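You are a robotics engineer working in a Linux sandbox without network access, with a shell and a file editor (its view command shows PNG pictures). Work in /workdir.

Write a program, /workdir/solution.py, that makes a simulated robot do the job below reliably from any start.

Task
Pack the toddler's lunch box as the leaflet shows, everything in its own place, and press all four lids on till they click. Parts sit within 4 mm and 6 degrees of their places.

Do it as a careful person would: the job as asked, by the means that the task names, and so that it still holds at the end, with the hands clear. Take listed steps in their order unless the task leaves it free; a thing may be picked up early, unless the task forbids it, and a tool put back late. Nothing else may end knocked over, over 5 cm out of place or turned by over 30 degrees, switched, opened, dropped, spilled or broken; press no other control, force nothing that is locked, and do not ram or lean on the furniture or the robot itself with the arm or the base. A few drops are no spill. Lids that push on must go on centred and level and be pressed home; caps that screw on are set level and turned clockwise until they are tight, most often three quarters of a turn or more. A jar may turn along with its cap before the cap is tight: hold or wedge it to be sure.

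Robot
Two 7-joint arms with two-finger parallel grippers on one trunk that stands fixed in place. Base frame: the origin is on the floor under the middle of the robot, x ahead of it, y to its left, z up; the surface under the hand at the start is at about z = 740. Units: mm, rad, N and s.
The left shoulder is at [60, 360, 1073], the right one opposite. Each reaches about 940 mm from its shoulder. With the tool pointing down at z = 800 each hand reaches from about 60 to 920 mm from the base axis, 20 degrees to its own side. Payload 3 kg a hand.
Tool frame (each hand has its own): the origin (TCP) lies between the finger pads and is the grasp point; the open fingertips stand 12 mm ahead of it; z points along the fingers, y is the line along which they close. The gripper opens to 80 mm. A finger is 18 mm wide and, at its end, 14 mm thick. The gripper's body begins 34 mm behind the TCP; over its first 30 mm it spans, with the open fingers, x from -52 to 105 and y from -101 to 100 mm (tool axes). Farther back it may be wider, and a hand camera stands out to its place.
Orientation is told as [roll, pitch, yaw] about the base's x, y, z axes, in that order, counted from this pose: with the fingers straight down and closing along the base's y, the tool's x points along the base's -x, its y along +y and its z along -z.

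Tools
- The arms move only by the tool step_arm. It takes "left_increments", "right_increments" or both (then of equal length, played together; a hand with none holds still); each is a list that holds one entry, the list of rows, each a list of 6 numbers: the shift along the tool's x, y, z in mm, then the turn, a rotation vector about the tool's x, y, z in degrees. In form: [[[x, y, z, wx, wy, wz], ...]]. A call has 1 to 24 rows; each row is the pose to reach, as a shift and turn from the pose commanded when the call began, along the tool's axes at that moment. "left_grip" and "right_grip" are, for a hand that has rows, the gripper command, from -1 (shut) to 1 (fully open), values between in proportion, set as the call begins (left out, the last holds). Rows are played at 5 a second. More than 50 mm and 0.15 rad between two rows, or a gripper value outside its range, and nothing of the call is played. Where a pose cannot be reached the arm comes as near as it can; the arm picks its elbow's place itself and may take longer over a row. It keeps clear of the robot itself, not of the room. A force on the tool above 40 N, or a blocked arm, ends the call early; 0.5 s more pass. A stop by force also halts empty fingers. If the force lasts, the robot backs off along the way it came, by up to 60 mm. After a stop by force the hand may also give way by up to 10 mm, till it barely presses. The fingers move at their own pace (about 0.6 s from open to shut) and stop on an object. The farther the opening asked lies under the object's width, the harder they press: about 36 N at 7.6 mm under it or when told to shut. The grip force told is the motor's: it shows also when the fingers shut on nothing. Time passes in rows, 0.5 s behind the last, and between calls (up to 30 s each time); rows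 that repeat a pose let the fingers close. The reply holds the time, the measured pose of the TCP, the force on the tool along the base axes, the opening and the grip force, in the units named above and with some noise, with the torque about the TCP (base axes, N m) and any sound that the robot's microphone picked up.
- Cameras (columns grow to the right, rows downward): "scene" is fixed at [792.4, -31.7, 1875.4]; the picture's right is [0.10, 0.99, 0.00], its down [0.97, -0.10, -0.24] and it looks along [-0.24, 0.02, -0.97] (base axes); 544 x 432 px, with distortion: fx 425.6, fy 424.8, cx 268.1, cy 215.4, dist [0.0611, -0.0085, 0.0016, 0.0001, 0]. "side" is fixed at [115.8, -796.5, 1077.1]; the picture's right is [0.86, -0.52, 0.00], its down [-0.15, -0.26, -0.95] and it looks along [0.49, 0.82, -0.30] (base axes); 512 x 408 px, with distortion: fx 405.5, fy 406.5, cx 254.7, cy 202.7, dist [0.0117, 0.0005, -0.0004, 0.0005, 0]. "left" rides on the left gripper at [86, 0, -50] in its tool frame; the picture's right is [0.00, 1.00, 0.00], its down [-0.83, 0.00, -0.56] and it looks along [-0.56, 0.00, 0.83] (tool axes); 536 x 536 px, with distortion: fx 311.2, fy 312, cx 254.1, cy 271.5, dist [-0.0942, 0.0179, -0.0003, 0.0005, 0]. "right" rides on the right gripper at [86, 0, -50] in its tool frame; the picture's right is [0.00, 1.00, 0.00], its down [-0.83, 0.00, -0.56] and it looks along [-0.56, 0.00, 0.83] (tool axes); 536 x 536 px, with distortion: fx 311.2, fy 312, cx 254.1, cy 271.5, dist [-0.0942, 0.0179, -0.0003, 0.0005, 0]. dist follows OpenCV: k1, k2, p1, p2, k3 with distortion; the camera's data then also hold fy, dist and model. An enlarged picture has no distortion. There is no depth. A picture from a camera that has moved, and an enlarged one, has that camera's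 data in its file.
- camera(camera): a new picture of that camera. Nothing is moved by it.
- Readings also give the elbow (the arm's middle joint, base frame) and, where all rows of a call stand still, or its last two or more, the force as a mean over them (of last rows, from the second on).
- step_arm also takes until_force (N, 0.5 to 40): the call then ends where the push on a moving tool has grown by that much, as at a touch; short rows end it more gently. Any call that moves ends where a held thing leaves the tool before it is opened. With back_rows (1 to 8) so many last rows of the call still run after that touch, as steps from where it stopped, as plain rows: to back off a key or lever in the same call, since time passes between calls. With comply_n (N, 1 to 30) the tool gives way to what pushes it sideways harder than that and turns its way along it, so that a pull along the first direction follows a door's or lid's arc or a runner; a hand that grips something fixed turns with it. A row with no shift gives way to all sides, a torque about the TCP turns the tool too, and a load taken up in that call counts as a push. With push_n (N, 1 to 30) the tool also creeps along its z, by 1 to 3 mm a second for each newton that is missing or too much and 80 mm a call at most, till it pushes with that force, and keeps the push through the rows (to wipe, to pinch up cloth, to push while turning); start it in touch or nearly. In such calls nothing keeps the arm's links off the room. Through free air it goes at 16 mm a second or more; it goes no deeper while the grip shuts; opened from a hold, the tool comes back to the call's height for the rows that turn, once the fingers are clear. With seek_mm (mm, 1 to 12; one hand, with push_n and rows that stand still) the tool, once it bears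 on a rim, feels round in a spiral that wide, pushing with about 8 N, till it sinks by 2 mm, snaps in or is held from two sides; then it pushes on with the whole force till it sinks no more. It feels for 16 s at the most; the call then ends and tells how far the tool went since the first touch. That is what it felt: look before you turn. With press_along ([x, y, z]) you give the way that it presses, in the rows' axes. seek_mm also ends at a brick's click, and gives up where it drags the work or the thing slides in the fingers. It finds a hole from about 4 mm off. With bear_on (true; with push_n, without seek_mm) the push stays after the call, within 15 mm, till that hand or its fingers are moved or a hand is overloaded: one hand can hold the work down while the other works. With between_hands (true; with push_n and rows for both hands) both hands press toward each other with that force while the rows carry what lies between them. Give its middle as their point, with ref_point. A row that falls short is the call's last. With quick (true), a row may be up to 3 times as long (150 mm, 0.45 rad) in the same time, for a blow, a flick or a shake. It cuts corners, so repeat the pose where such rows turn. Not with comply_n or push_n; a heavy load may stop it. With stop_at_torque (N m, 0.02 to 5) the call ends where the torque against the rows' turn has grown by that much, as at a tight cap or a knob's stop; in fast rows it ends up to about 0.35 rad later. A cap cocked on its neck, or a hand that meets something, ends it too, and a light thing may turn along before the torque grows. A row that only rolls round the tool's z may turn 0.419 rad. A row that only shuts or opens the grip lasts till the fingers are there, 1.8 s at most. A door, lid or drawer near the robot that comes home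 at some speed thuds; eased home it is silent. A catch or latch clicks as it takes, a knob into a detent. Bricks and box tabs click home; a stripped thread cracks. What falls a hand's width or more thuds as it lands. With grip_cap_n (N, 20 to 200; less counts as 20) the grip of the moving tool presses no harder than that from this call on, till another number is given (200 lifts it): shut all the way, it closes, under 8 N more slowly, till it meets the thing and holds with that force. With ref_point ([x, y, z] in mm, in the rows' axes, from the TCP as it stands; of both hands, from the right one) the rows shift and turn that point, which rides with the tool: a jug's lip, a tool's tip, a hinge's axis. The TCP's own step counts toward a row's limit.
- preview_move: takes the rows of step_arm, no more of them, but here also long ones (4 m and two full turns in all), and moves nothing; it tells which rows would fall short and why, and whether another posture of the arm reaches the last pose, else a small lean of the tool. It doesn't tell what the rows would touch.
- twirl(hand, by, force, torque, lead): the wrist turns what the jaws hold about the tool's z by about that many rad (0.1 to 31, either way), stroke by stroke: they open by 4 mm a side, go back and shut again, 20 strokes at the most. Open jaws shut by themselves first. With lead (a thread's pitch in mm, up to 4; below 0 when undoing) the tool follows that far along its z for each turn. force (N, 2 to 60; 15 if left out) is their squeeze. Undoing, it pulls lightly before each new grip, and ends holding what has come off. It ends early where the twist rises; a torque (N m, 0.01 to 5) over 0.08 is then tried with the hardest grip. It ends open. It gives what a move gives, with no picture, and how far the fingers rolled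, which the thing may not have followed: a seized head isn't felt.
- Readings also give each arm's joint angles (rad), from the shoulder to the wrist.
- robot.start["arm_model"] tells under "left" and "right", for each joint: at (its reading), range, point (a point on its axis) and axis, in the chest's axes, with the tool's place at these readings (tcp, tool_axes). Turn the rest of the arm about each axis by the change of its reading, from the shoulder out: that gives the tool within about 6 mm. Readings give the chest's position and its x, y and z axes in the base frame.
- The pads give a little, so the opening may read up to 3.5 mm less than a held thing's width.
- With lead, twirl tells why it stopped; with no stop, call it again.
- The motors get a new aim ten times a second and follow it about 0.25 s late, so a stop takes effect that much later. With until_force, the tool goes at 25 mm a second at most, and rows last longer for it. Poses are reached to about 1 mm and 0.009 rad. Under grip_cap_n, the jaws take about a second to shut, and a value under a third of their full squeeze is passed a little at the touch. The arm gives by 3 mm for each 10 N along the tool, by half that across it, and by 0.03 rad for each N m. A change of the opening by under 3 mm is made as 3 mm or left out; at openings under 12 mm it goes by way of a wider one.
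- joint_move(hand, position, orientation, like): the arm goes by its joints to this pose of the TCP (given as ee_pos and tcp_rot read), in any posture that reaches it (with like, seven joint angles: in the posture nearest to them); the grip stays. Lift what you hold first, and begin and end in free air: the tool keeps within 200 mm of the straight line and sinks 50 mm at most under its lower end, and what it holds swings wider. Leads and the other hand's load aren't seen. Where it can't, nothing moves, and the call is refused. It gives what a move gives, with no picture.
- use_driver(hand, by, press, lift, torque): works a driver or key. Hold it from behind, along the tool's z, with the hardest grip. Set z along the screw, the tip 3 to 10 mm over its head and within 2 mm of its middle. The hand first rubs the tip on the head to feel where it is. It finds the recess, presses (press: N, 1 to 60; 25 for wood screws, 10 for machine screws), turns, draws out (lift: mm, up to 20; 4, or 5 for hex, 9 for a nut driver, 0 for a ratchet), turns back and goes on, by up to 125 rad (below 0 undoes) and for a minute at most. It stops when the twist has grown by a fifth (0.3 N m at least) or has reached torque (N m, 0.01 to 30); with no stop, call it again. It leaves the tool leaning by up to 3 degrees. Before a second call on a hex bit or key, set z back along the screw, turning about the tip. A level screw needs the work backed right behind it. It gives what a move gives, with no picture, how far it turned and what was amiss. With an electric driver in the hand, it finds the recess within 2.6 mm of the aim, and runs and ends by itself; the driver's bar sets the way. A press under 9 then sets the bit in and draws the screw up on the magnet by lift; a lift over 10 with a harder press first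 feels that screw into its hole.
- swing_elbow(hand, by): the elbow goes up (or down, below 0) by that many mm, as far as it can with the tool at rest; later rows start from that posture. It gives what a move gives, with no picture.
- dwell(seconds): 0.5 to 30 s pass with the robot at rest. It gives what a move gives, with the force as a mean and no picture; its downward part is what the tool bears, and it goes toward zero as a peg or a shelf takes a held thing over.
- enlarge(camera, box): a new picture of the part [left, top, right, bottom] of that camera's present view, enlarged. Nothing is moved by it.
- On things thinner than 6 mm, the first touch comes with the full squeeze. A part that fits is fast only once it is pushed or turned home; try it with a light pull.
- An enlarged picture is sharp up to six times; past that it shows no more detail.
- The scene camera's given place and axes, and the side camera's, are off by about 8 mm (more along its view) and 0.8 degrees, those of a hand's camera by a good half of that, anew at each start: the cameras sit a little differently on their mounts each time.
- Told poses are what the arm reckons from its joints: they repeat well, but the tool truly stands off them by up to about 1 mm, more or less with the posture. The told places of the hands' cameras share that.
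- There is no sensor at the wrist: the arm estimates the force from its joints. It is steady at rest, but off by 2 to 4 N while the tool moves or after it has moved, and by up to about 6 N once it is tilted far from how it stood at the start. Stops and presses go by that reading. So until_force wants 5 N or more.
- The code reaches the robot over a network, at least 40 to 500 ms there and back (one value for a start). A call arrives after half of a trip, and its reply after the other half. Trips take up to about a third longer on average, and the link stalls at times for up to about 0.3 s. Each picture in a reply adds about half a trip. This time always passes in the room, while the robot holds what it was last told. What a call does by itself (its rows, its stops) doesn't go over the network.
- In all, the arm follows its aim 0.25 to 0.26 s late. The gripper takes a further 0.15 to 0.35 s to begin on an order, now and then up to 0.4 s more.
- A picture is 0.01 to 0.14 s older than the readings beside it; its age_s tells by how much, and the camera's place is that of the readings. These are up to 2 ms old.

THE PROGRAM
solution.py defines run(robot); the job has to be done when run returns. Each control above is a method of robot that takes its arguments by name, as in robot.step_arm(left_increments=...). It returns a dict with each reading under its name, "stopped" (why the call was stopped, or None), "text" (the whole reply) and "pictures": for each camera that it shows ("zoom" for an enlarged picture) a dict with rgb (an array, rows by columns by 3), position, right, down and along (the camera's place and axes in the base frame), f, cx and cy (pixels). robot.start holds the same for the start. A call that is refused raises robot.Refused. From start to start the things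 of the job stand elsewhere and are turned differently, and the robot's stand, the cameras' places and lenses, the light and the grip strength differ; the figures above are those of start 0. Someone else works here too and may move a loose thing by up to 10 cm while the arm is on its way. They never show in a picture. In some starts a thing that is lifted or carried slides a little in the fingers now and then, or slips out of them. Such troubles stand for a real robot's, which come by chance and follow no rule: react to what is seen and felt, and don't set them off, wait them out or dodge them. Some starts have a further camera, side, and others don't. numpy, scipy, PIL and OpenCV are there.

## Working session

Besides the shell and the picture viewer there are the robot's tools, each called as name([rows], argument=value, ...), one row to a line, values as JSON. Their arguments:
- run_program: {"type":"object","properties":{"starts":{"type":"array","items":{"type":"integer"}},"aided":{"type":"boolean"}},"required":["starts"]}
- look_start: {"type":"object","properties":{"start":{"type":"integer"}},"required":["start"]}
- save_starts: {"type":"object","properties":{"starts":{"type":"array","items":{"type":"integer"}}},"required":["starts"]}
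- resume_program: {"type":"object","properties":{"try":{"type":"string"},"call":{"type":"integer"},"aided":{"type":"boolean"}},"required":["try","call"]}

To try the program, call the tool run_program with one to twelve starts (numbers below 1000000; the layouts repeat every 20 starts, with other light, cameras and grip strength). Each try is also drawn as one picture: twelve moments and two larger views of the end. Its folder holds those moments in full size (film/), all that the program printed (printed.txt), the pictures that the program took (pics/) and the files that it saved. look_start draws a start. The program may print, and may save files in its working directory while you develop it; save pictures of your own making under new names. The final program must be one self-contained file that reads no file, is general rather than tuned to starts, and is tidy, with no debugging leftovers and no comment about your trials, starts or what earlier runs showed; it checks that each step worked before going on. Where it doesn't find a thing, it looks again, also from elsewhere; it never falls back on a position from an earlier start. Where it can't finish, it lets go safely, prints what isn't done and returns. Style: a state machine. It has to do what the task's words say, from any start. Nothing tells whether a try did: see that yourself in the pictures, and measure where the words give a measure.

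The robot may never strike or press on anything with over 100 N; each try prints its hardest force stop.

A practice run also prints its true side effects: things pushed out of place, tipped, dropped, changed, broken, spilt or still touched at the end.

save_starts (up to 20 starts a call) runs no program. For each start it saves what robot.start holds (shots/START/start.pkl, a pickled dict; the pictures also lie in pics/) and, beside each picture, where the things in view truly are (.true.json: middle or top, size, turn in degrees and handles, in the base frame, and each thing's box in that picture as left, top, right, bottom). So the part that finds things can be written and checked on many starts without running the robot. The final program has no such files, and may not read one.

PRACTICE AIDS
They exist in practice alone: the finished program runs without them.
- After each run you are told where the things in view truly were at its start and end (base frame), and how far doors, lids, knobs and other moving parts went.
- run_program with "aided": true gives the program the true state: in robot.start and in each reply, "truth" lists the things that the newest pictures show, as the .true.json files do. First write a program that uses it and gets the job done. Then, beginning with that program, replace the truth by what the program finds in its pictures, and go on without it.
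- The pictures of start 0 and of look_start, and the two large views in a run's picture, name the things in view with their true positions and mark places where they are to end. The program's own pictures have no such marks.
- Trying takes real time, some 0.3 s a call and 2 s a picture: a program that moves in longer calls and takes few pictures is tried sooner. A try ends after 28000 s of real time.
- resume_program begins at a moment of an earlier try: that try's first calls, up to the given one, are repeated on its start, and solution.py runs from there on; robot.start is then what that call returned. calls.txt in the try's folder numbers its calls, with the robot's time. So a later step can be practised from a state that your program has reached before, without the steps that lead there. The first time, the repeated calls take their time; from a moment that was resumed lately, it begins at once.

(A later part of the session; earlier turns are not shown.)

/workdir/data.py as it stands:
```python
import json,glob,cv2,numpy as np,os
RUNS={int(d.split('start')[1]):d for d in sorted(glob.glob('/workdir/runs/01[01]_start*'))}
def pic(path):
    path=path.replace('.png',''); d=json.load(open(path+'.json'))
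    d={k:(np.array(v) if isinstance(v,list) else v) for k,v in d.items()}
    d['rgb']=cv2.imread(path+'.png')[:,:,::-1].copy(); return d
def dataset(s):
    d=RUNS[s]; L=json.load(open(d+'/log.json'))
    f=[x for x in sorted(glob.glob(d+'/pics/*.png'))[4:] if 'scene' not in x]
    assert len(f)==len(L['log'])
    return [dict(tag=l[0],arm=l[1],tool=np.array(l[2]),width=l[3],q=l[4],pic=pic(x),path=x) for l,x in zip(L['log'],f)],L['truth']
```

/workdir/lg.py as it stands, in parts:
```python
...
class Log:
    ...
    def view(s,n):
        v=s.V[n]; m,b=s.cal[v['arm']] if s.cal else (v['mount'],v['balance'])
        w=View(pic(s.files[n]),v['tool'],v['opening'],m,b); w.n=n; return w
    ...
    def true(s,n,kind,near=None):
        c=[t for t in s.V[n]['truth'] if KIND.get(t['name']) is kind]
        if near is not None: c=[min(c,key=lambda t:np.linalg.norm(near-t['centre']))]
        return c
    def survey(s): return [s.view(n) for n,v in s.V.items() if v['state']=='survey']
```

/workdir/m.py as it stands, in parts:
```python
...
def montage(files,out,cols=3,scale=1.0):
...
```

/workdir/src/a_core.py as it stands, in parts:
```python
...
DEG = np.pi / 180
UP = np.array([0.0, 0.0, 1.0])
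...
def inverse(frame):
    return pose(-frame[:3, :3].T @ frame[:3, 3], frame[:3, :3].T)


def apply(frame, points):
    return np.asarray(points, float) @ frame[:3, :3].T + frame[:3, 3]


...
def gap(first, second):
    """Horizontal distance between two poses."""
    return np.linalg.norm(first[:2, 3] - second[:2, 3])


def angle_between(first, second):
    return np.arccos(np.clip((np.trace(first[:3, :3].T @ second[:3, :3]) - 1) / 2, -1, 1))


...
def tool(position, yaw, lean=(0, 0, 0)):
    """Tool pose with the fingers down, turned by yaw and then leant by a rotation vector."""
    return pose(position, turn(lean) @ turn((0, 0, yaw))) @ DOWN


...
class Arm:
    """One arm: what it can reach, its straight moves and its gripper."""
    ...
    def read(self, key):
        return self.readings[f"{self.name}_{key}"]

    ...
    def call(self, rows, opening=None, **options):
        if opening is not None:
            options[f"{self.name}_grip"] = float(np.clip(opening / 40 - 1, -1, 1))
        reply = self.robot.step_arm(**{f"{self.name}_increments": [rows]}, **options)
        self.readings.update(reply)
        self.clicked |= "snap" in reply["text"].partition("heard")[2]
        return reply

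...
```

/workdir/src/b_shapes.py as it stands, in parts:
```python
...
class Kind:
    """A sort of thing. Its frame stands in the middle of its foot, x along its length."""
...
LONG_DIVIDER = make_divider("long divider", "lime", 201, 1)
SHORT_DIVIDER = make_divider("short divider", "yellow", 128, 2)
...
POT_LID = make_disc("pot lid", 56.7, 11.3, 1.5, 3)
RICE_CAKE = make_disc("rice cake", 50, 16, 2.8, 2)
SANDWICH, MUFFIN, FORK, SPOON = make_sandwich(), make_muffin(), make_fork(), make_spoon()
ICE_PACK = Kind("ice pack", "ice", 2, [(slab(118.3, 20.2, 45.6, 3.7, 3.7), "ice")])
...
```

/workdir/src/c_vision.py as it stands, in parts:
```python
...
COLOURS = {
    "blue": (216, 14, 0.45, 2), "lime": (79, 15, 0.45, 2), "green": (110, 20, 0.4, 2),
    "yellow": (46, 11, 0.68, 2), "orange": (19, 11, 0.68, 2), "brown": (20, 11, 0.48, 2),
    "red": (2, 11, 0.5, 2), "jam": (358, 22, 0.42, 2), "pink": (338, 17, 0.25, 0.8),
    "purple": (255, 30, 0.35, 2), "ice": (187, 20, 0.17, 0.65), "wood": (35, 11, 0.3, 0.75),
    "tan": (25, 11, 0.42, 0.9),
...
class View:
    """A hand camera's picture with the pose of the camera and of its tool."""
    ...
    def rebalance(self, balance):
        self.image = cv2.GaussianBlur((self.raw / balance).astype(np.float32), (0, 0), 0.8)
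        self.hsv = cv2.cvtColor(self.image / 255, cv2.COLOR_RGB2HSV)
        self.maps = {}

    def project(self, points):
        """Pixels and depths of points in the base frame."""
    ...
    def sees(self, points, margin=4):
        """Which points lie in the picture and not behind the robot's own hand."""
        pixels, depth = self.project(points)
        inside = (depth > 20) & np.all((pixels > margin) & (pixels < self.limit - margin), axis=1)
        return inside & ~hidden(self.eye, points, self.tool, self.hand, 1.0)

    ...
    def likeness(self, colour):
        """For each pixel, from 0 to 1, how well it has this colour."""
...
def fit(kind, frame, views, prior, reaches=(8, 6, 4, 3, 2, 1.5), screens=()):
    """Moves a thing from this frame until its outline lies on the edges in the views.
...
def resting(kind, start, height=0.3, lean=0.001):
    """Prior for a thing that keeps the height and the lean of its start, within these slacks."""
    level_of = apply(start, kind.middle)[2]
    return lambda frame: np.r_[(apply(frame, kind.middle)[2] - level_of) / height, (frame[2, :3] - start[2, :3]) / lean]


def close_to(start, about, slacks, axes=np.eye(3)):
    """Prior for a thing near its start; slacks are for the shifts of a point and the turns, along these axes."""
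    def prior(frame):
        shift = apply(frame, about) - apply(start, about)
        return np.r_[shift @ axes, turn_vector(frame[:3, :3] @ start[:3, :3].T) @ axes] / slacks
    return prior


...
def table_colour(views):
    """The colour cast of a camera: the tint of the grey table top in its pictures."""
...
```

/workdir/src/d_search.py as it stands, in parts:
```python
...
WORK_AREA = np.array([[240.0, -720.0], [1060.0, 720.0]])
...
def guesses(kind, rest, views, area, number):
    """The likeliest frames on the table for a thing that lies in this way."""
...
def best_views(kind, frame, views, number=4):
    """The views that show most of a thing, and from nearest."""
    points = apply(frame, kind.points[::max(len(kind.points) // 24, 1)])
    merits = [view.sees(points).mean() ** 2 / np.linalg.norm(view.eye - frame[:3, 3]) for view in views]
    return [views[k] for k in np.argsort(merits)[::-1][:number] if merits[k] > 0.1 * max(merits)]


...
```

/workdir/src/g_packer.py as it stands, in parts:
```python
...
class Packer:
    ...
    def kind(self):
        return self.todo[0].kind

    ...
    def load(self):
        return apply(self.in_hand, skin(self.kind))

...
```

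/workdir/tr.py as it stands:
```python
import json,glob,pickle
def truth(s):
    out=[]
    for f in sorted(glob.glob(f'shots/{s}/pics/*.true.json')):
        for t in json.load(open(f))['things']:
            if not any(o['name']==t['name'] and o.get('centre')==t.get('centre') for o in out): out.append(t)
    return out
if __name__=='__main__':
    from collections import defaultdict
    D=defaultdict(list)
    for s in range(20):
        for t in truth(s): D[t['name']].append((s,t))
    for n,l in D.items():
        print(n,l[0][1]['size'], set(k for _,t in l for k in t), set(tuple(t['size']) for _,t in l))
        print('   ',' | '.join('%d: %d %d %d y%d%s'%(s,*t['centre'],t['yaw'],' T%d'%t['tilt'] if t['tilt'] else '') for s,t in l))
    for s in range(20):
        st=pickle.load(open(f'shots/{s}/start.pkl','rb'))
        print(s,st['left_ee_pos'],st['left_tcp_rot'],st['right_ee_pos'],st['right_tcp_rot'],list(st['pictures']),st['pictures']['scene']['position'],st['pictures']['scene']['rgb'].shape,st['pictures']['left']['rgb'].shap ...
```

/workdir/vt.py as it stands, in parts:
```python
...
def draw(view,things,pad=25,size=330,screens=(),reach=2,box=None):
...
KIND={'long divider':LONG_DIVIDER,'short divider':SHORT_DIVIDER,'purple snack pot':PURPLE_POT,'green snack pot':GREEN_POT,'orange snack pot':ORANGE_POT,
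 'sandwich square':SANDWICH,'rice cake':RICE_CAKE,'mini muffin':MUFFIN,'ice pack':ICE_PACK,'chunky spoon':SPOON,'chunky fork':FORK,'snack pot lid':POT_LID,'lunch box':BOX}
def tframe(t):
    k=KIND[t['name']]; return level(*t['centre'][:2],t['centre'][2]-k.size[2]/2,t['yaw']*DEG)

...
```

```bash
cd /workdir; cat > u3.py <<'EOF'
from lg import *
from tr import truth
from collections import defaultdict
S=defaultdict(list); ims=[]
for s in list(range(20))+list(range(100,120)):
    st=pickle.load(open(f'shots/{s}/start.pkl','rb')); T=truth(s)
    for a in('left','right'):
        arm=Arm(None,a,st); v=View(st['pictures'][a],arm.pose,80,np.zeros(6),np.ones(3)); b=table_colour([v]); v.rebalance(b); S['bal'].append(b*100)
        if a=='left' and s>=100: ims.append(cv2.resize(v.raw[:400,:,::-1],None,fx=.55,fy=.55,interpolation=cv2.INTER_AREA))
        for t in T:
            k=KIND[t['name']]
            if k in(SANDWICH,RICE_CAKE,POT_LID,MUFFIN,ICE_PACK) and not t['tilt']:
                p=np.array([t['centre']],float)+UP*k.size[2]/2
                if v.sees(p,20)[0] and np.linalg.norm(p-v.eye)<480:
                    px=v.project(p)[0][0].round().astype(int); S[k.name].append(v.hsv[px[1],px[0]]*[1,100,100])
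                    if k is SANDWICH and t['centre'][2]>759:
                        q=p+np.array([[45,0,-22],[-45,0,-22],[0,45,-22],[0,-45,-22]]); px=v.project(q)[0].round().astype(int).clip(0,535); c=v.hsv[px[:,1],px[:,0]]*[1,100,100]; S['wood'].append(c[np.argmax(c[:,2])])
for k,l in S.items(): print(k,len(l),*np.percentile(np.array(l),[0,5,25,50,75,95,100],axis=0).T.round())
montage(ims,'a.png',5)
EOF
python u3.py
```

```text
bal 80 [ 94.  97. 100. 104. 106. 111. 112.] [ 99.  99. 100. 101. 102. 102. 103.] [ 86.  89.  93.  95.  99. 103. 105.]
sandwich 22 [39. 40. 44. 46. 49. 51. 74.] [13. 19. 23. 27. 32. 47. 51.] [49. 51. 72. 79. 84. 93. 96.]
wood 12 [32. 32. 35. 37. 43. 46. 49.] [24. 29. 41. 52. 55. 59. 60.] [41. 45. 59. 70. 80. 82. 82.]
rice cake 45 [ 37.  42.  47.  50. 120. 197. 219.] [ 1.  2.  3.  6. 12. 21. 29.] [ 46.  54.  72.  81.  88. 101. 105.]
pot lid 37 [  6.   8.  42.  62. 196. 244. 351.] [ 0.  1.  1.  2.  5. 11. 13.] [ 60.  66.  78.  84.  90.  98. 100.]
muffin 15 [22. 22. 23. 23. 24. 26. 28.] [66. 68. 70. 75. 78. 81. 85.] [20. 28. 32. 38. 44. 54. 54.]
ice pack 16 [ 90. 152. 184. 187. 191. 194. 194.] [18. 25. 33. 35. 37. 40. 43.] [ 9. 34. 51. 60. 73. 79. 80.]
```

View /workdir/a.png

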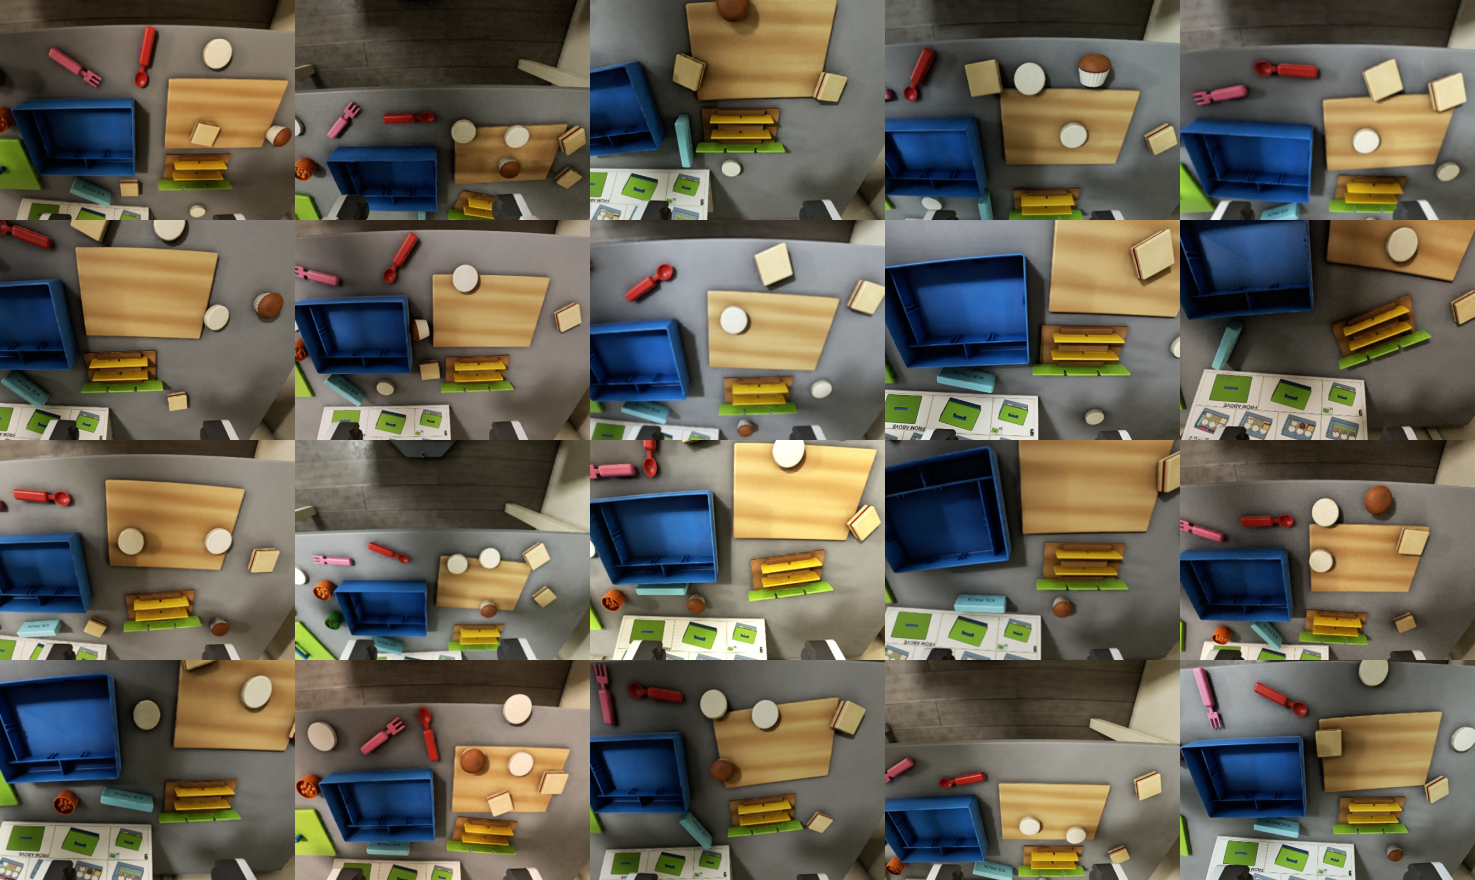

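```bash
cd /workdir; cat > u4.py <<'EOF'
from lg import *
from tr import truth
import data
def startviews(s):
    st=pickle.load(open(f'shots/{s}/start.pkl','rb')); arm=Arm(None,'left',st); v=View(st['pictures']['left'],arm.pose,80,np.zeros(6),np.ones(3)); v.rebalance(table_colour([v])); return [v],truth(s)
def sets():
    L=Log('012_start40'); yield 40,L.survey(),truth(0)
    for s in list(range(20))+list(range(100,120)): yield (s,*startviews(s))
def mk(wg,wb,wl):
    def contrast(self,colour):
        if (colour,'p') not in self.maps: self.maps[colour,'p']=wg*np.log(self.image[...,1]+12)+wb*np.log(self.image[...,2]+12)+wl*self.likeness(colour)
        return self.maps[colour,'p']
    return contrast
VAR=[((48,10,.16,.7),(.8,.8,.8)),((48,10,.16,.7),(.8,.8,0)),((50,18,.1,.42),(.8,.8,.8)),((50,18,.1,.42),(.4,1.2,.4)),((50,18,.1,.5),(0,1.6,.4)),((50,18,.1,.7),(0,1.6,.4))]
R=[]
for s,V,T in sets():
    for t in T:
        if t['name']!='sandwich square': continue
        f=tframe(t); pts=apply(f,SANDWICH.points)
        if not any(v.sees(pts,25).all() for v in V) or (t['centre'][2]<754 and s!=40): continue
        row=[]
        for col,w in VAR:
            COLOURS['bread']=col; View.contrast=mk(*w)
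            for v in V: v.maps={}
            G=guesses(SANDWICH,np.eye(4),V,WORK_AREA,30); d=[gap(g,f) for g in G]; k=int(np.argmin(d))
            th=fit(SANDWICH,f,best_views(SANDWICH,f,V),resting(SANDWICH,f,1.5,.1),(10,6,4,2.5,1.5))
            row.append((k if d[k]<16 else 99,d[k],th.score))
        R.append(row); print(s,t['centre'][2],' | '.join('%2d %2.0f %.2f'%r for r in row))
print(np.mean(R,0).T*[[1],[1],[100]])
EOF
python u4.py
```

```text
40 761.0 99 17 0.60 | 11  5 0.65 |  1  5 0.71 |  6  5 0.71 |  7  5 0.70 |  7  5 0.69
40 751.0  0  5 0.65 |  9  5 0.72 |  0  5 0.53 |  5  5 0.56 |  6  5 0.61 |  6  5 0.64
0 761.0 99 17 0.48 |  0 14 0.57 |  0 14 0.56 |  0 14 0.47 |  0 14 0.65 |  0 14 0.57
1 758.0 99 23 0.90 | 99 20 0.87 | 99 23 0.93 | 99 23 0.92 | 99 23 0.91 | 99 23 0.88
2 757.0 99 17 0.62 | 99 17 0.61 | 99 17 0.64 | 99 17 0.63 | 99 17 0.63 | 99 17 0.62
3 756.0  1  6 0.92 |  5  6 0.92 |  4  9 0.92 |  5  6 0.92 |  5  6 0.92 |  5  6 0.92
11 757.0  0  6 0.86 |  1  6 0.86 |  0  6 0.89 |  2  6 0.87 |  2  6 0.88 |  2  6 0.86
12 758.0  0  4 0.81 |  3  2 0.81 |  0  4 0.81 |  0  2 0.81 |  1  2 0.81 |  1  2 0.80
14 761.0  0  3 0.86 |  1  3 0.85 |  0  3 0.86 |  0  3 0.86 |  0  3 0.86 |  0  3 0.86
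15 761.0  0  8 1.00 |  1  8 1.00 |  0  8 1.00 |  1  8 1.00 |  1  8 1.00 |  1  8 1.00
16 761.0  1 12 1.00 |  1 12 1.00 |  1 12 1.00 |  0 12 1.00 |  0 12 1.00 |  0 12 1.00
16 761.0  0  7 0.64 |  4  4 0.64 |  0  7 0.72 |  1  4 0.67 |  1  7 0.72 |  1  7 0.64
17 758.0  1 14 0.91 |  5 11 0.92 |  1 11 0.91 |  3 11 0.91 |  4 11 0.92 |  4 11 0.91
19 761.0  3  7 0.97 | 99 134 0.97 | 99 140 0.96 | 99 134 0.96 | 99 96 0.96 | 99 96 0.96
19 756.0  1 15 0.87 |  5 13 0.88 |  2 15 0.80 |  4 13 0.83 |  4 13 0.84 |  4 13 0.84
100 761.0  0 15 0.60 |  0 15 0.60 |  0 15 0.63 |  0 15 0.64 |  0 15 0.66 |  0 15 0.60
102 759.0  4  4 0.86 | 99 137 0.94 | 16  4 0.89 | 99 137 0.86 | 26  4 0.90 | 26  4 0.91
102 757.0  0  5 0.98 |  3  5 0.97 |  0  5 0.98 |  1  5 0.97 |  2  5 0.97 |  2  5 0.97
103 756.0  3  5 0.97 |  4  5 0.97 |  4  7 0.95 |  7  5 0.96 |  5  5 0.96 |  5  5 0.97
104 756.0  0  6 0.94 |  2  6 0.93 |  0  6 0.94 |  1  6 0.94 |  2  6 0.94 |  1  6 0.94
111 757.0  0  6 0.79 |  2  6 0.79 |  0  6 0.83 |  0  6 0.83 |  0  6 0.81 |  0  6 0.80
114 761.0  0  9 0.74 |  2  9 0.65 |  0  9 0.83 |  1  9 0.79 |  1  9 0.73 |  1  9 0.65
116 761.0  1 15 1.00 |  3 13 1.00 |  1 13 0.91 |  0 13 0.90 |  0 13 0.87 |  0 13 1.00
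116 761.0 99 17 0.73 | 99 17 0.71 | 99 17 0.81 | 99 17 0.78 | 99 17 0.77 | 99 17 0.72
117 758.0  1  8 0.91 |  3  8 0.92 |  1  8 0.91 |  3  8 0.92 |  3  8 0.91 |  3  8 0.92
119 761.0  8  6 0.96 | 99 160 0.96 | 99 160 0.96 | 99 141 0.96 | 99 141 0.96 | 99 141 0.96
119 756.0 99 21 0.37 | 99 21 0.37 | 99 21 0.55 | 99 21 0.38 | 99 21 0.37 | 99 21 0.37
[[22.9 28.1 23.1 27.1 24.6 24.6]
 [10.4 24.6 20.4 24.  17.8 17.8]
 [81.2 81.8 83.2 81.7 82.4 81.6]]
```

```bash
cd /workdir; cat src/a_core.py > solution.py; cat >> solution.py <<'EOF'

def run(robot):
    rd=dict(robot.start); a=Arm(robot,'left',rd)
    def g(o,n=3):
        r=a.call([[0.0]*6]*n,o); print(o,n,'t%.1f'%r['clock'],a.opening,a.read('grip_force'),r['stopped'])
    g(41); g(None,1); g(None,1); g(None,3)
    for k in range(3):
        g(69); g(41); g(None,2)
    for k in range(2):
        g(69); g(54); g(47); g(44); g(41)
EOF
```

```text
(no output)
```

resume_program(try="012_start40", call=260)

```text
start 40: the program ran to its end; ended at 529 s after 23 calls; force stops 0; side effects: rice cake broken; rice cake is still touched; picture: runs/014_start40/film.png
truly, at the start (base frame, mm): lunch box middle [645.0, 50.0, 768.0], turned -90.0 degrees; long divider middle [792.0, 333.0, 764.0], turned -90.0 degrees; short divider middle [720.0, 332.0, 764.0], turned -90.0 degrees; short divider middle [756.0, 332.0, 764.0], turned -90.0 degrees; purple snack pot middle [623.0, -435.0, 759.0], turned -27.0 degrees; green snack pot middle [502.0, -125.0, 759.0], turned -134.0 degrees; orange snack pot middle [596.0, -131.0, 759.0], turned 84.0 degrees; sandwich square middle [634.0, 326.0, 761.0], turned 79.0 degrees; rice cake middle [474.0, 323.0, 748.0], turned 4.0 degrees; sandwich square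 middle [820.0, 151.0, 751.0], turned -89.0 degrees; rice cake middle [937.0, 374.0, 748.0], turned -171.0 degrees; mini muffin middle [636.0, 508.0, 765.0], turned 100.0 degrees; ice pack middle [828.0, 42.0, 763.0], turned 57.0 degrees; chunky spoon middle [485.0, 190.0, 748.0], turned -11.0 degrees; chunky fork middle [498.0, 59.0, 748.0], turned 54.0 degrees; snack pot lid middle [518.0, -432.0, 745.0], turned -78.0 degrees
truly, at the end (base frame, mm): lunch box middle [647.0, 54.0, 768.0], turned -90.0 degrees; long divider middle [629.0, 67.0, 762.0], turned -90.0 degrees; short divider middle [629.0, 102.0, 762.0], turned 0.0 degrees; short divider middle [629.0, 34.0, 762.0], turned 0.0 degrees; purple snack pot middle [663.0, 138.0, 763.0], turned 33.0 degrees; green snack pot middle [664.0, 69.0, 763.0], turned -134.0 degrees; orange snack pot middle [664.0, -1.0, 763.0], turned 84.0 degrees; sandwich square middle [634.0, 326.0, 761.0], turned 79.0 degrees; rice cake middle [472.0, 325.0, 748.0], turned -3.0 degrees; sandwich square middle [820.0, 151.0, 751.0], turned -89.0 degrees; rice cake middle [937.0, 374.0, 748.0], turned -171.0 degrees; mini muffin middle [589.0, 70.0, 764.0], turned 173.0 degrees; ice pack middle [828.0, 42.0, 763.0], turned 57.0 degrees; chunky spoon middle [485.0, 190.0, 748.0], turned -11.0 degrees; chunky fork middle [498.0, 59.0, 748.0], turned 54.0 degrees; snack pot lid middle [663.0, 68.0, 782.0], turned -24.0 degrees
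41 3 t496.5 35.8 13.6 stopped in row 3 (left hand): the held thing left the tool; the commanded pose is now the measured one
None 1 t497.4 41.0 2.0 None
None 1 t498.2 41.0 1.3 None
None 3 t499.5 41.0 1.9 None
69 3 t501.2 69.0 0.0 None
41 3 t502.8 35.0 11.1 stopped in row 3 (left hand): the held thing left the tool; the commanded pose is now the measured one
None 2 t503.8 41.5 1.4 None
69 3 t505.5 69.5 0.0 None
41 3 t507.0 40.0 3.0 stopped in row 3 (left hand): the held thing left the tool; the commanded pose is now the measured one
None 2 t508.1 40.0 2.3 None
69 3 t509.8 69.0 0.0 None
41 3 t511.9 41.5 1.3 None
None 2 t512.9 41.5 1.8 None
69 3 t514.6 69.5 0.0 None
54 3 t516.1 54.5 0.0 None
47 3 t517.7 47.5 0.1 None
44 3 t519.0 42.5 2.4 None
41 3 t521.0 41.2 2.1 None
69 3 t522.9 69.2 0.0 None
54 3 t524.5 54.2 0.0 None
47 3 t526.2 47.2 0.1 None
44 3 t527.5 42.2 2.1 None
41 3 t529.2 40.5 2.6 None
```

```bash
cd /workdir; cat > u5.py <<'EOF'
from lg import *
L=Log('012_start40'); ims=[]
def sq(kind,ry,rx=1,rz=1):
    s=(rx,ry,rz); return Kind(kind.name,kind.colour,kind.symmetry,[(p*s,c) for p,c in kind.hulls],[(p*s,c) for p,c in kind.faces])
for n,kind,rs in((243,MUFFIN,(1,.94,.9,.87,.84,.8)),(278,RICE_CAKE,(1,.94,.9,.87,.84,.8)),(43,LONG_DIVIDER,(1,.95,.9,.85,.8)),(67,SHORT_DIVIDER,(1,.95,.9,.85,.8))):
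    v=L.view(n); f=v.tool@L.V[n]['in_hand']; pads=apply(inverse(f),v.tool[:3,3]); best=None
    for r in rs:
        k=sq(kind,r); o=''
        for sl,re in(((1,2,.5,.003,.01,.003),(4,2.5,1.5)),((5,2,5,.02,.1,.02),(7,4,2.5,1.5))):
            t=fit(k,f,[v],close_to(f,pads,sl,v.tool[:3,:3]),re); tr=L.true(n,kind,t.middle)[0]
            o+=' s%.2f e%s a%.1f'%(t.score,t.middle-tr['centre'],angle_between(f,t.frame)/DEG)
            if best is None or t.score>best.score: best=t
        print(kind.name,L.V[n]['opening'],r,o)
    ims.append(draw(v,[best],size=450))
montage(ims,'a.png',4)
EOF
python u5.py
```

```text
muffin 41.2 1  s0.66 e[ 2.8  1.  -1. ] a0.6 s0.75 e[ 7.5 -4.  -4.5] a6.5
muffin 41.2 0.94  s0.81 e[ 2.9 -1.  -1.5] a1.0 s0.77 e[ 4.5 -2.  -2.5] a3.8
muffin 41.2 0.9  s0.91 e[ 2.1 -0.6 -1.2] a0.9 s0.94 e[ 2.3 -0.7 -1.2] a1.7
muffin 41.2 0.87  s0.99 e[ 1.4 -0.1 -0.7] a0.7 s0.97 e[ 1.4 -0.1 -0.6] a1.1
muffin 41.2 0.84  s0.96 e[ 0.6  0.3 -0.1] a0.6 s0.96 e[0.5 0.4 0.1] a1.0
muffin 41.2 0.8  s0.96 e[-0.6  1.1  0.8] a0.4 s0.94 e[-1.3  1.6  1.4] a0.2
rice cake 41.8 1  s0.65 e[ 0.6 -1.4 -1.9] a0.2 s0.67 e[ 2.4 -0.8 -7.2] a7.7
rice cake 41.8 0.94  s0.74 e[ 1.4 -0.3 -2.7] a0.4 s0.87 e[ 1.7 -0.6 -5.4] a5.0
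rice cake 41.8 0.9  s0.92 e[ 1.4 -0.1 -2.1] a0.7 s0.98 e[ 2. -1. -5.] a15.2
rice cake 41.8 0.87  s0.97 e[ 1.2  0.  -1.1] a0.9 s0.98 e[ 1.5 -0.3 -2.2] a9.9
rice cake 41.8 0.84  s0.97 e[1.  0.2 0.4] a0.9 s0.97 e[1.  0.2 0.3] a2.7
rice cake 41.8 0.8  s0.97 e[0.6 0.5 2.1] a0.3 s0.91 e[0.5 0.8 3.4] a2.5
long divider 3.5 1  s0.48 e[ 0.9 -0.3  0.2] a0.3 s0.87 e[-0.2 -1.1 -3.7] a3.9
long divider 3.5 0.95  s0.49 e[ 0.8 -0.3  0.1] a0.5 s0.85 e[-0.2 -0.9 -3.4] a3.4
long divider 3.5 0.9  s0.52 e[ 0.6 -0.4 -0. ] a0.7 s0.88 e[-0.2 -0.9 -2.8] a3.3
long divider 3.5 0.85  s0.88 e[ 0.4 -0.5 -0.2] a0.9 s0.87 e[-0.1 -0.8 -1.9] a3.3
long divider 3.5 0.8  s0.89 e[ 0.3 -0.4 -0.2] a0.9 s0.87 e[ 0.  -0.7 -1.1] a3.3
short divider 3.5 1  s0.57 e[ 1.  -0.9 -0.4] a0.1 s0.66 e[ 2.7 -2.4 -3.2] a1.4
short divider 3.5 0.95  s0.55 e[ 0.9 -1.1 -0.4] a0.1 s0.68 e[ 2.5 -2.5 -2.7] a1.3
short divider 3.5 0.9  s0.57 e[ 0.9 -1.1 -0.4] a0.0 s0.68 e[ 2.2 -2.2 -3.4] a1.8
short divider 3.5 0.85  s0.57 e[ 0.8 -1.2 -0.4] a0.0 s0.71 e[ 1.9 -2.  -2.9] a1.7
short divider 3.5 0.8  s0.65 e[ 0.8 -1.3 -0.4] a0.0 s0.69 e[ 1.7 -1.9 -2.2] a1.3
```

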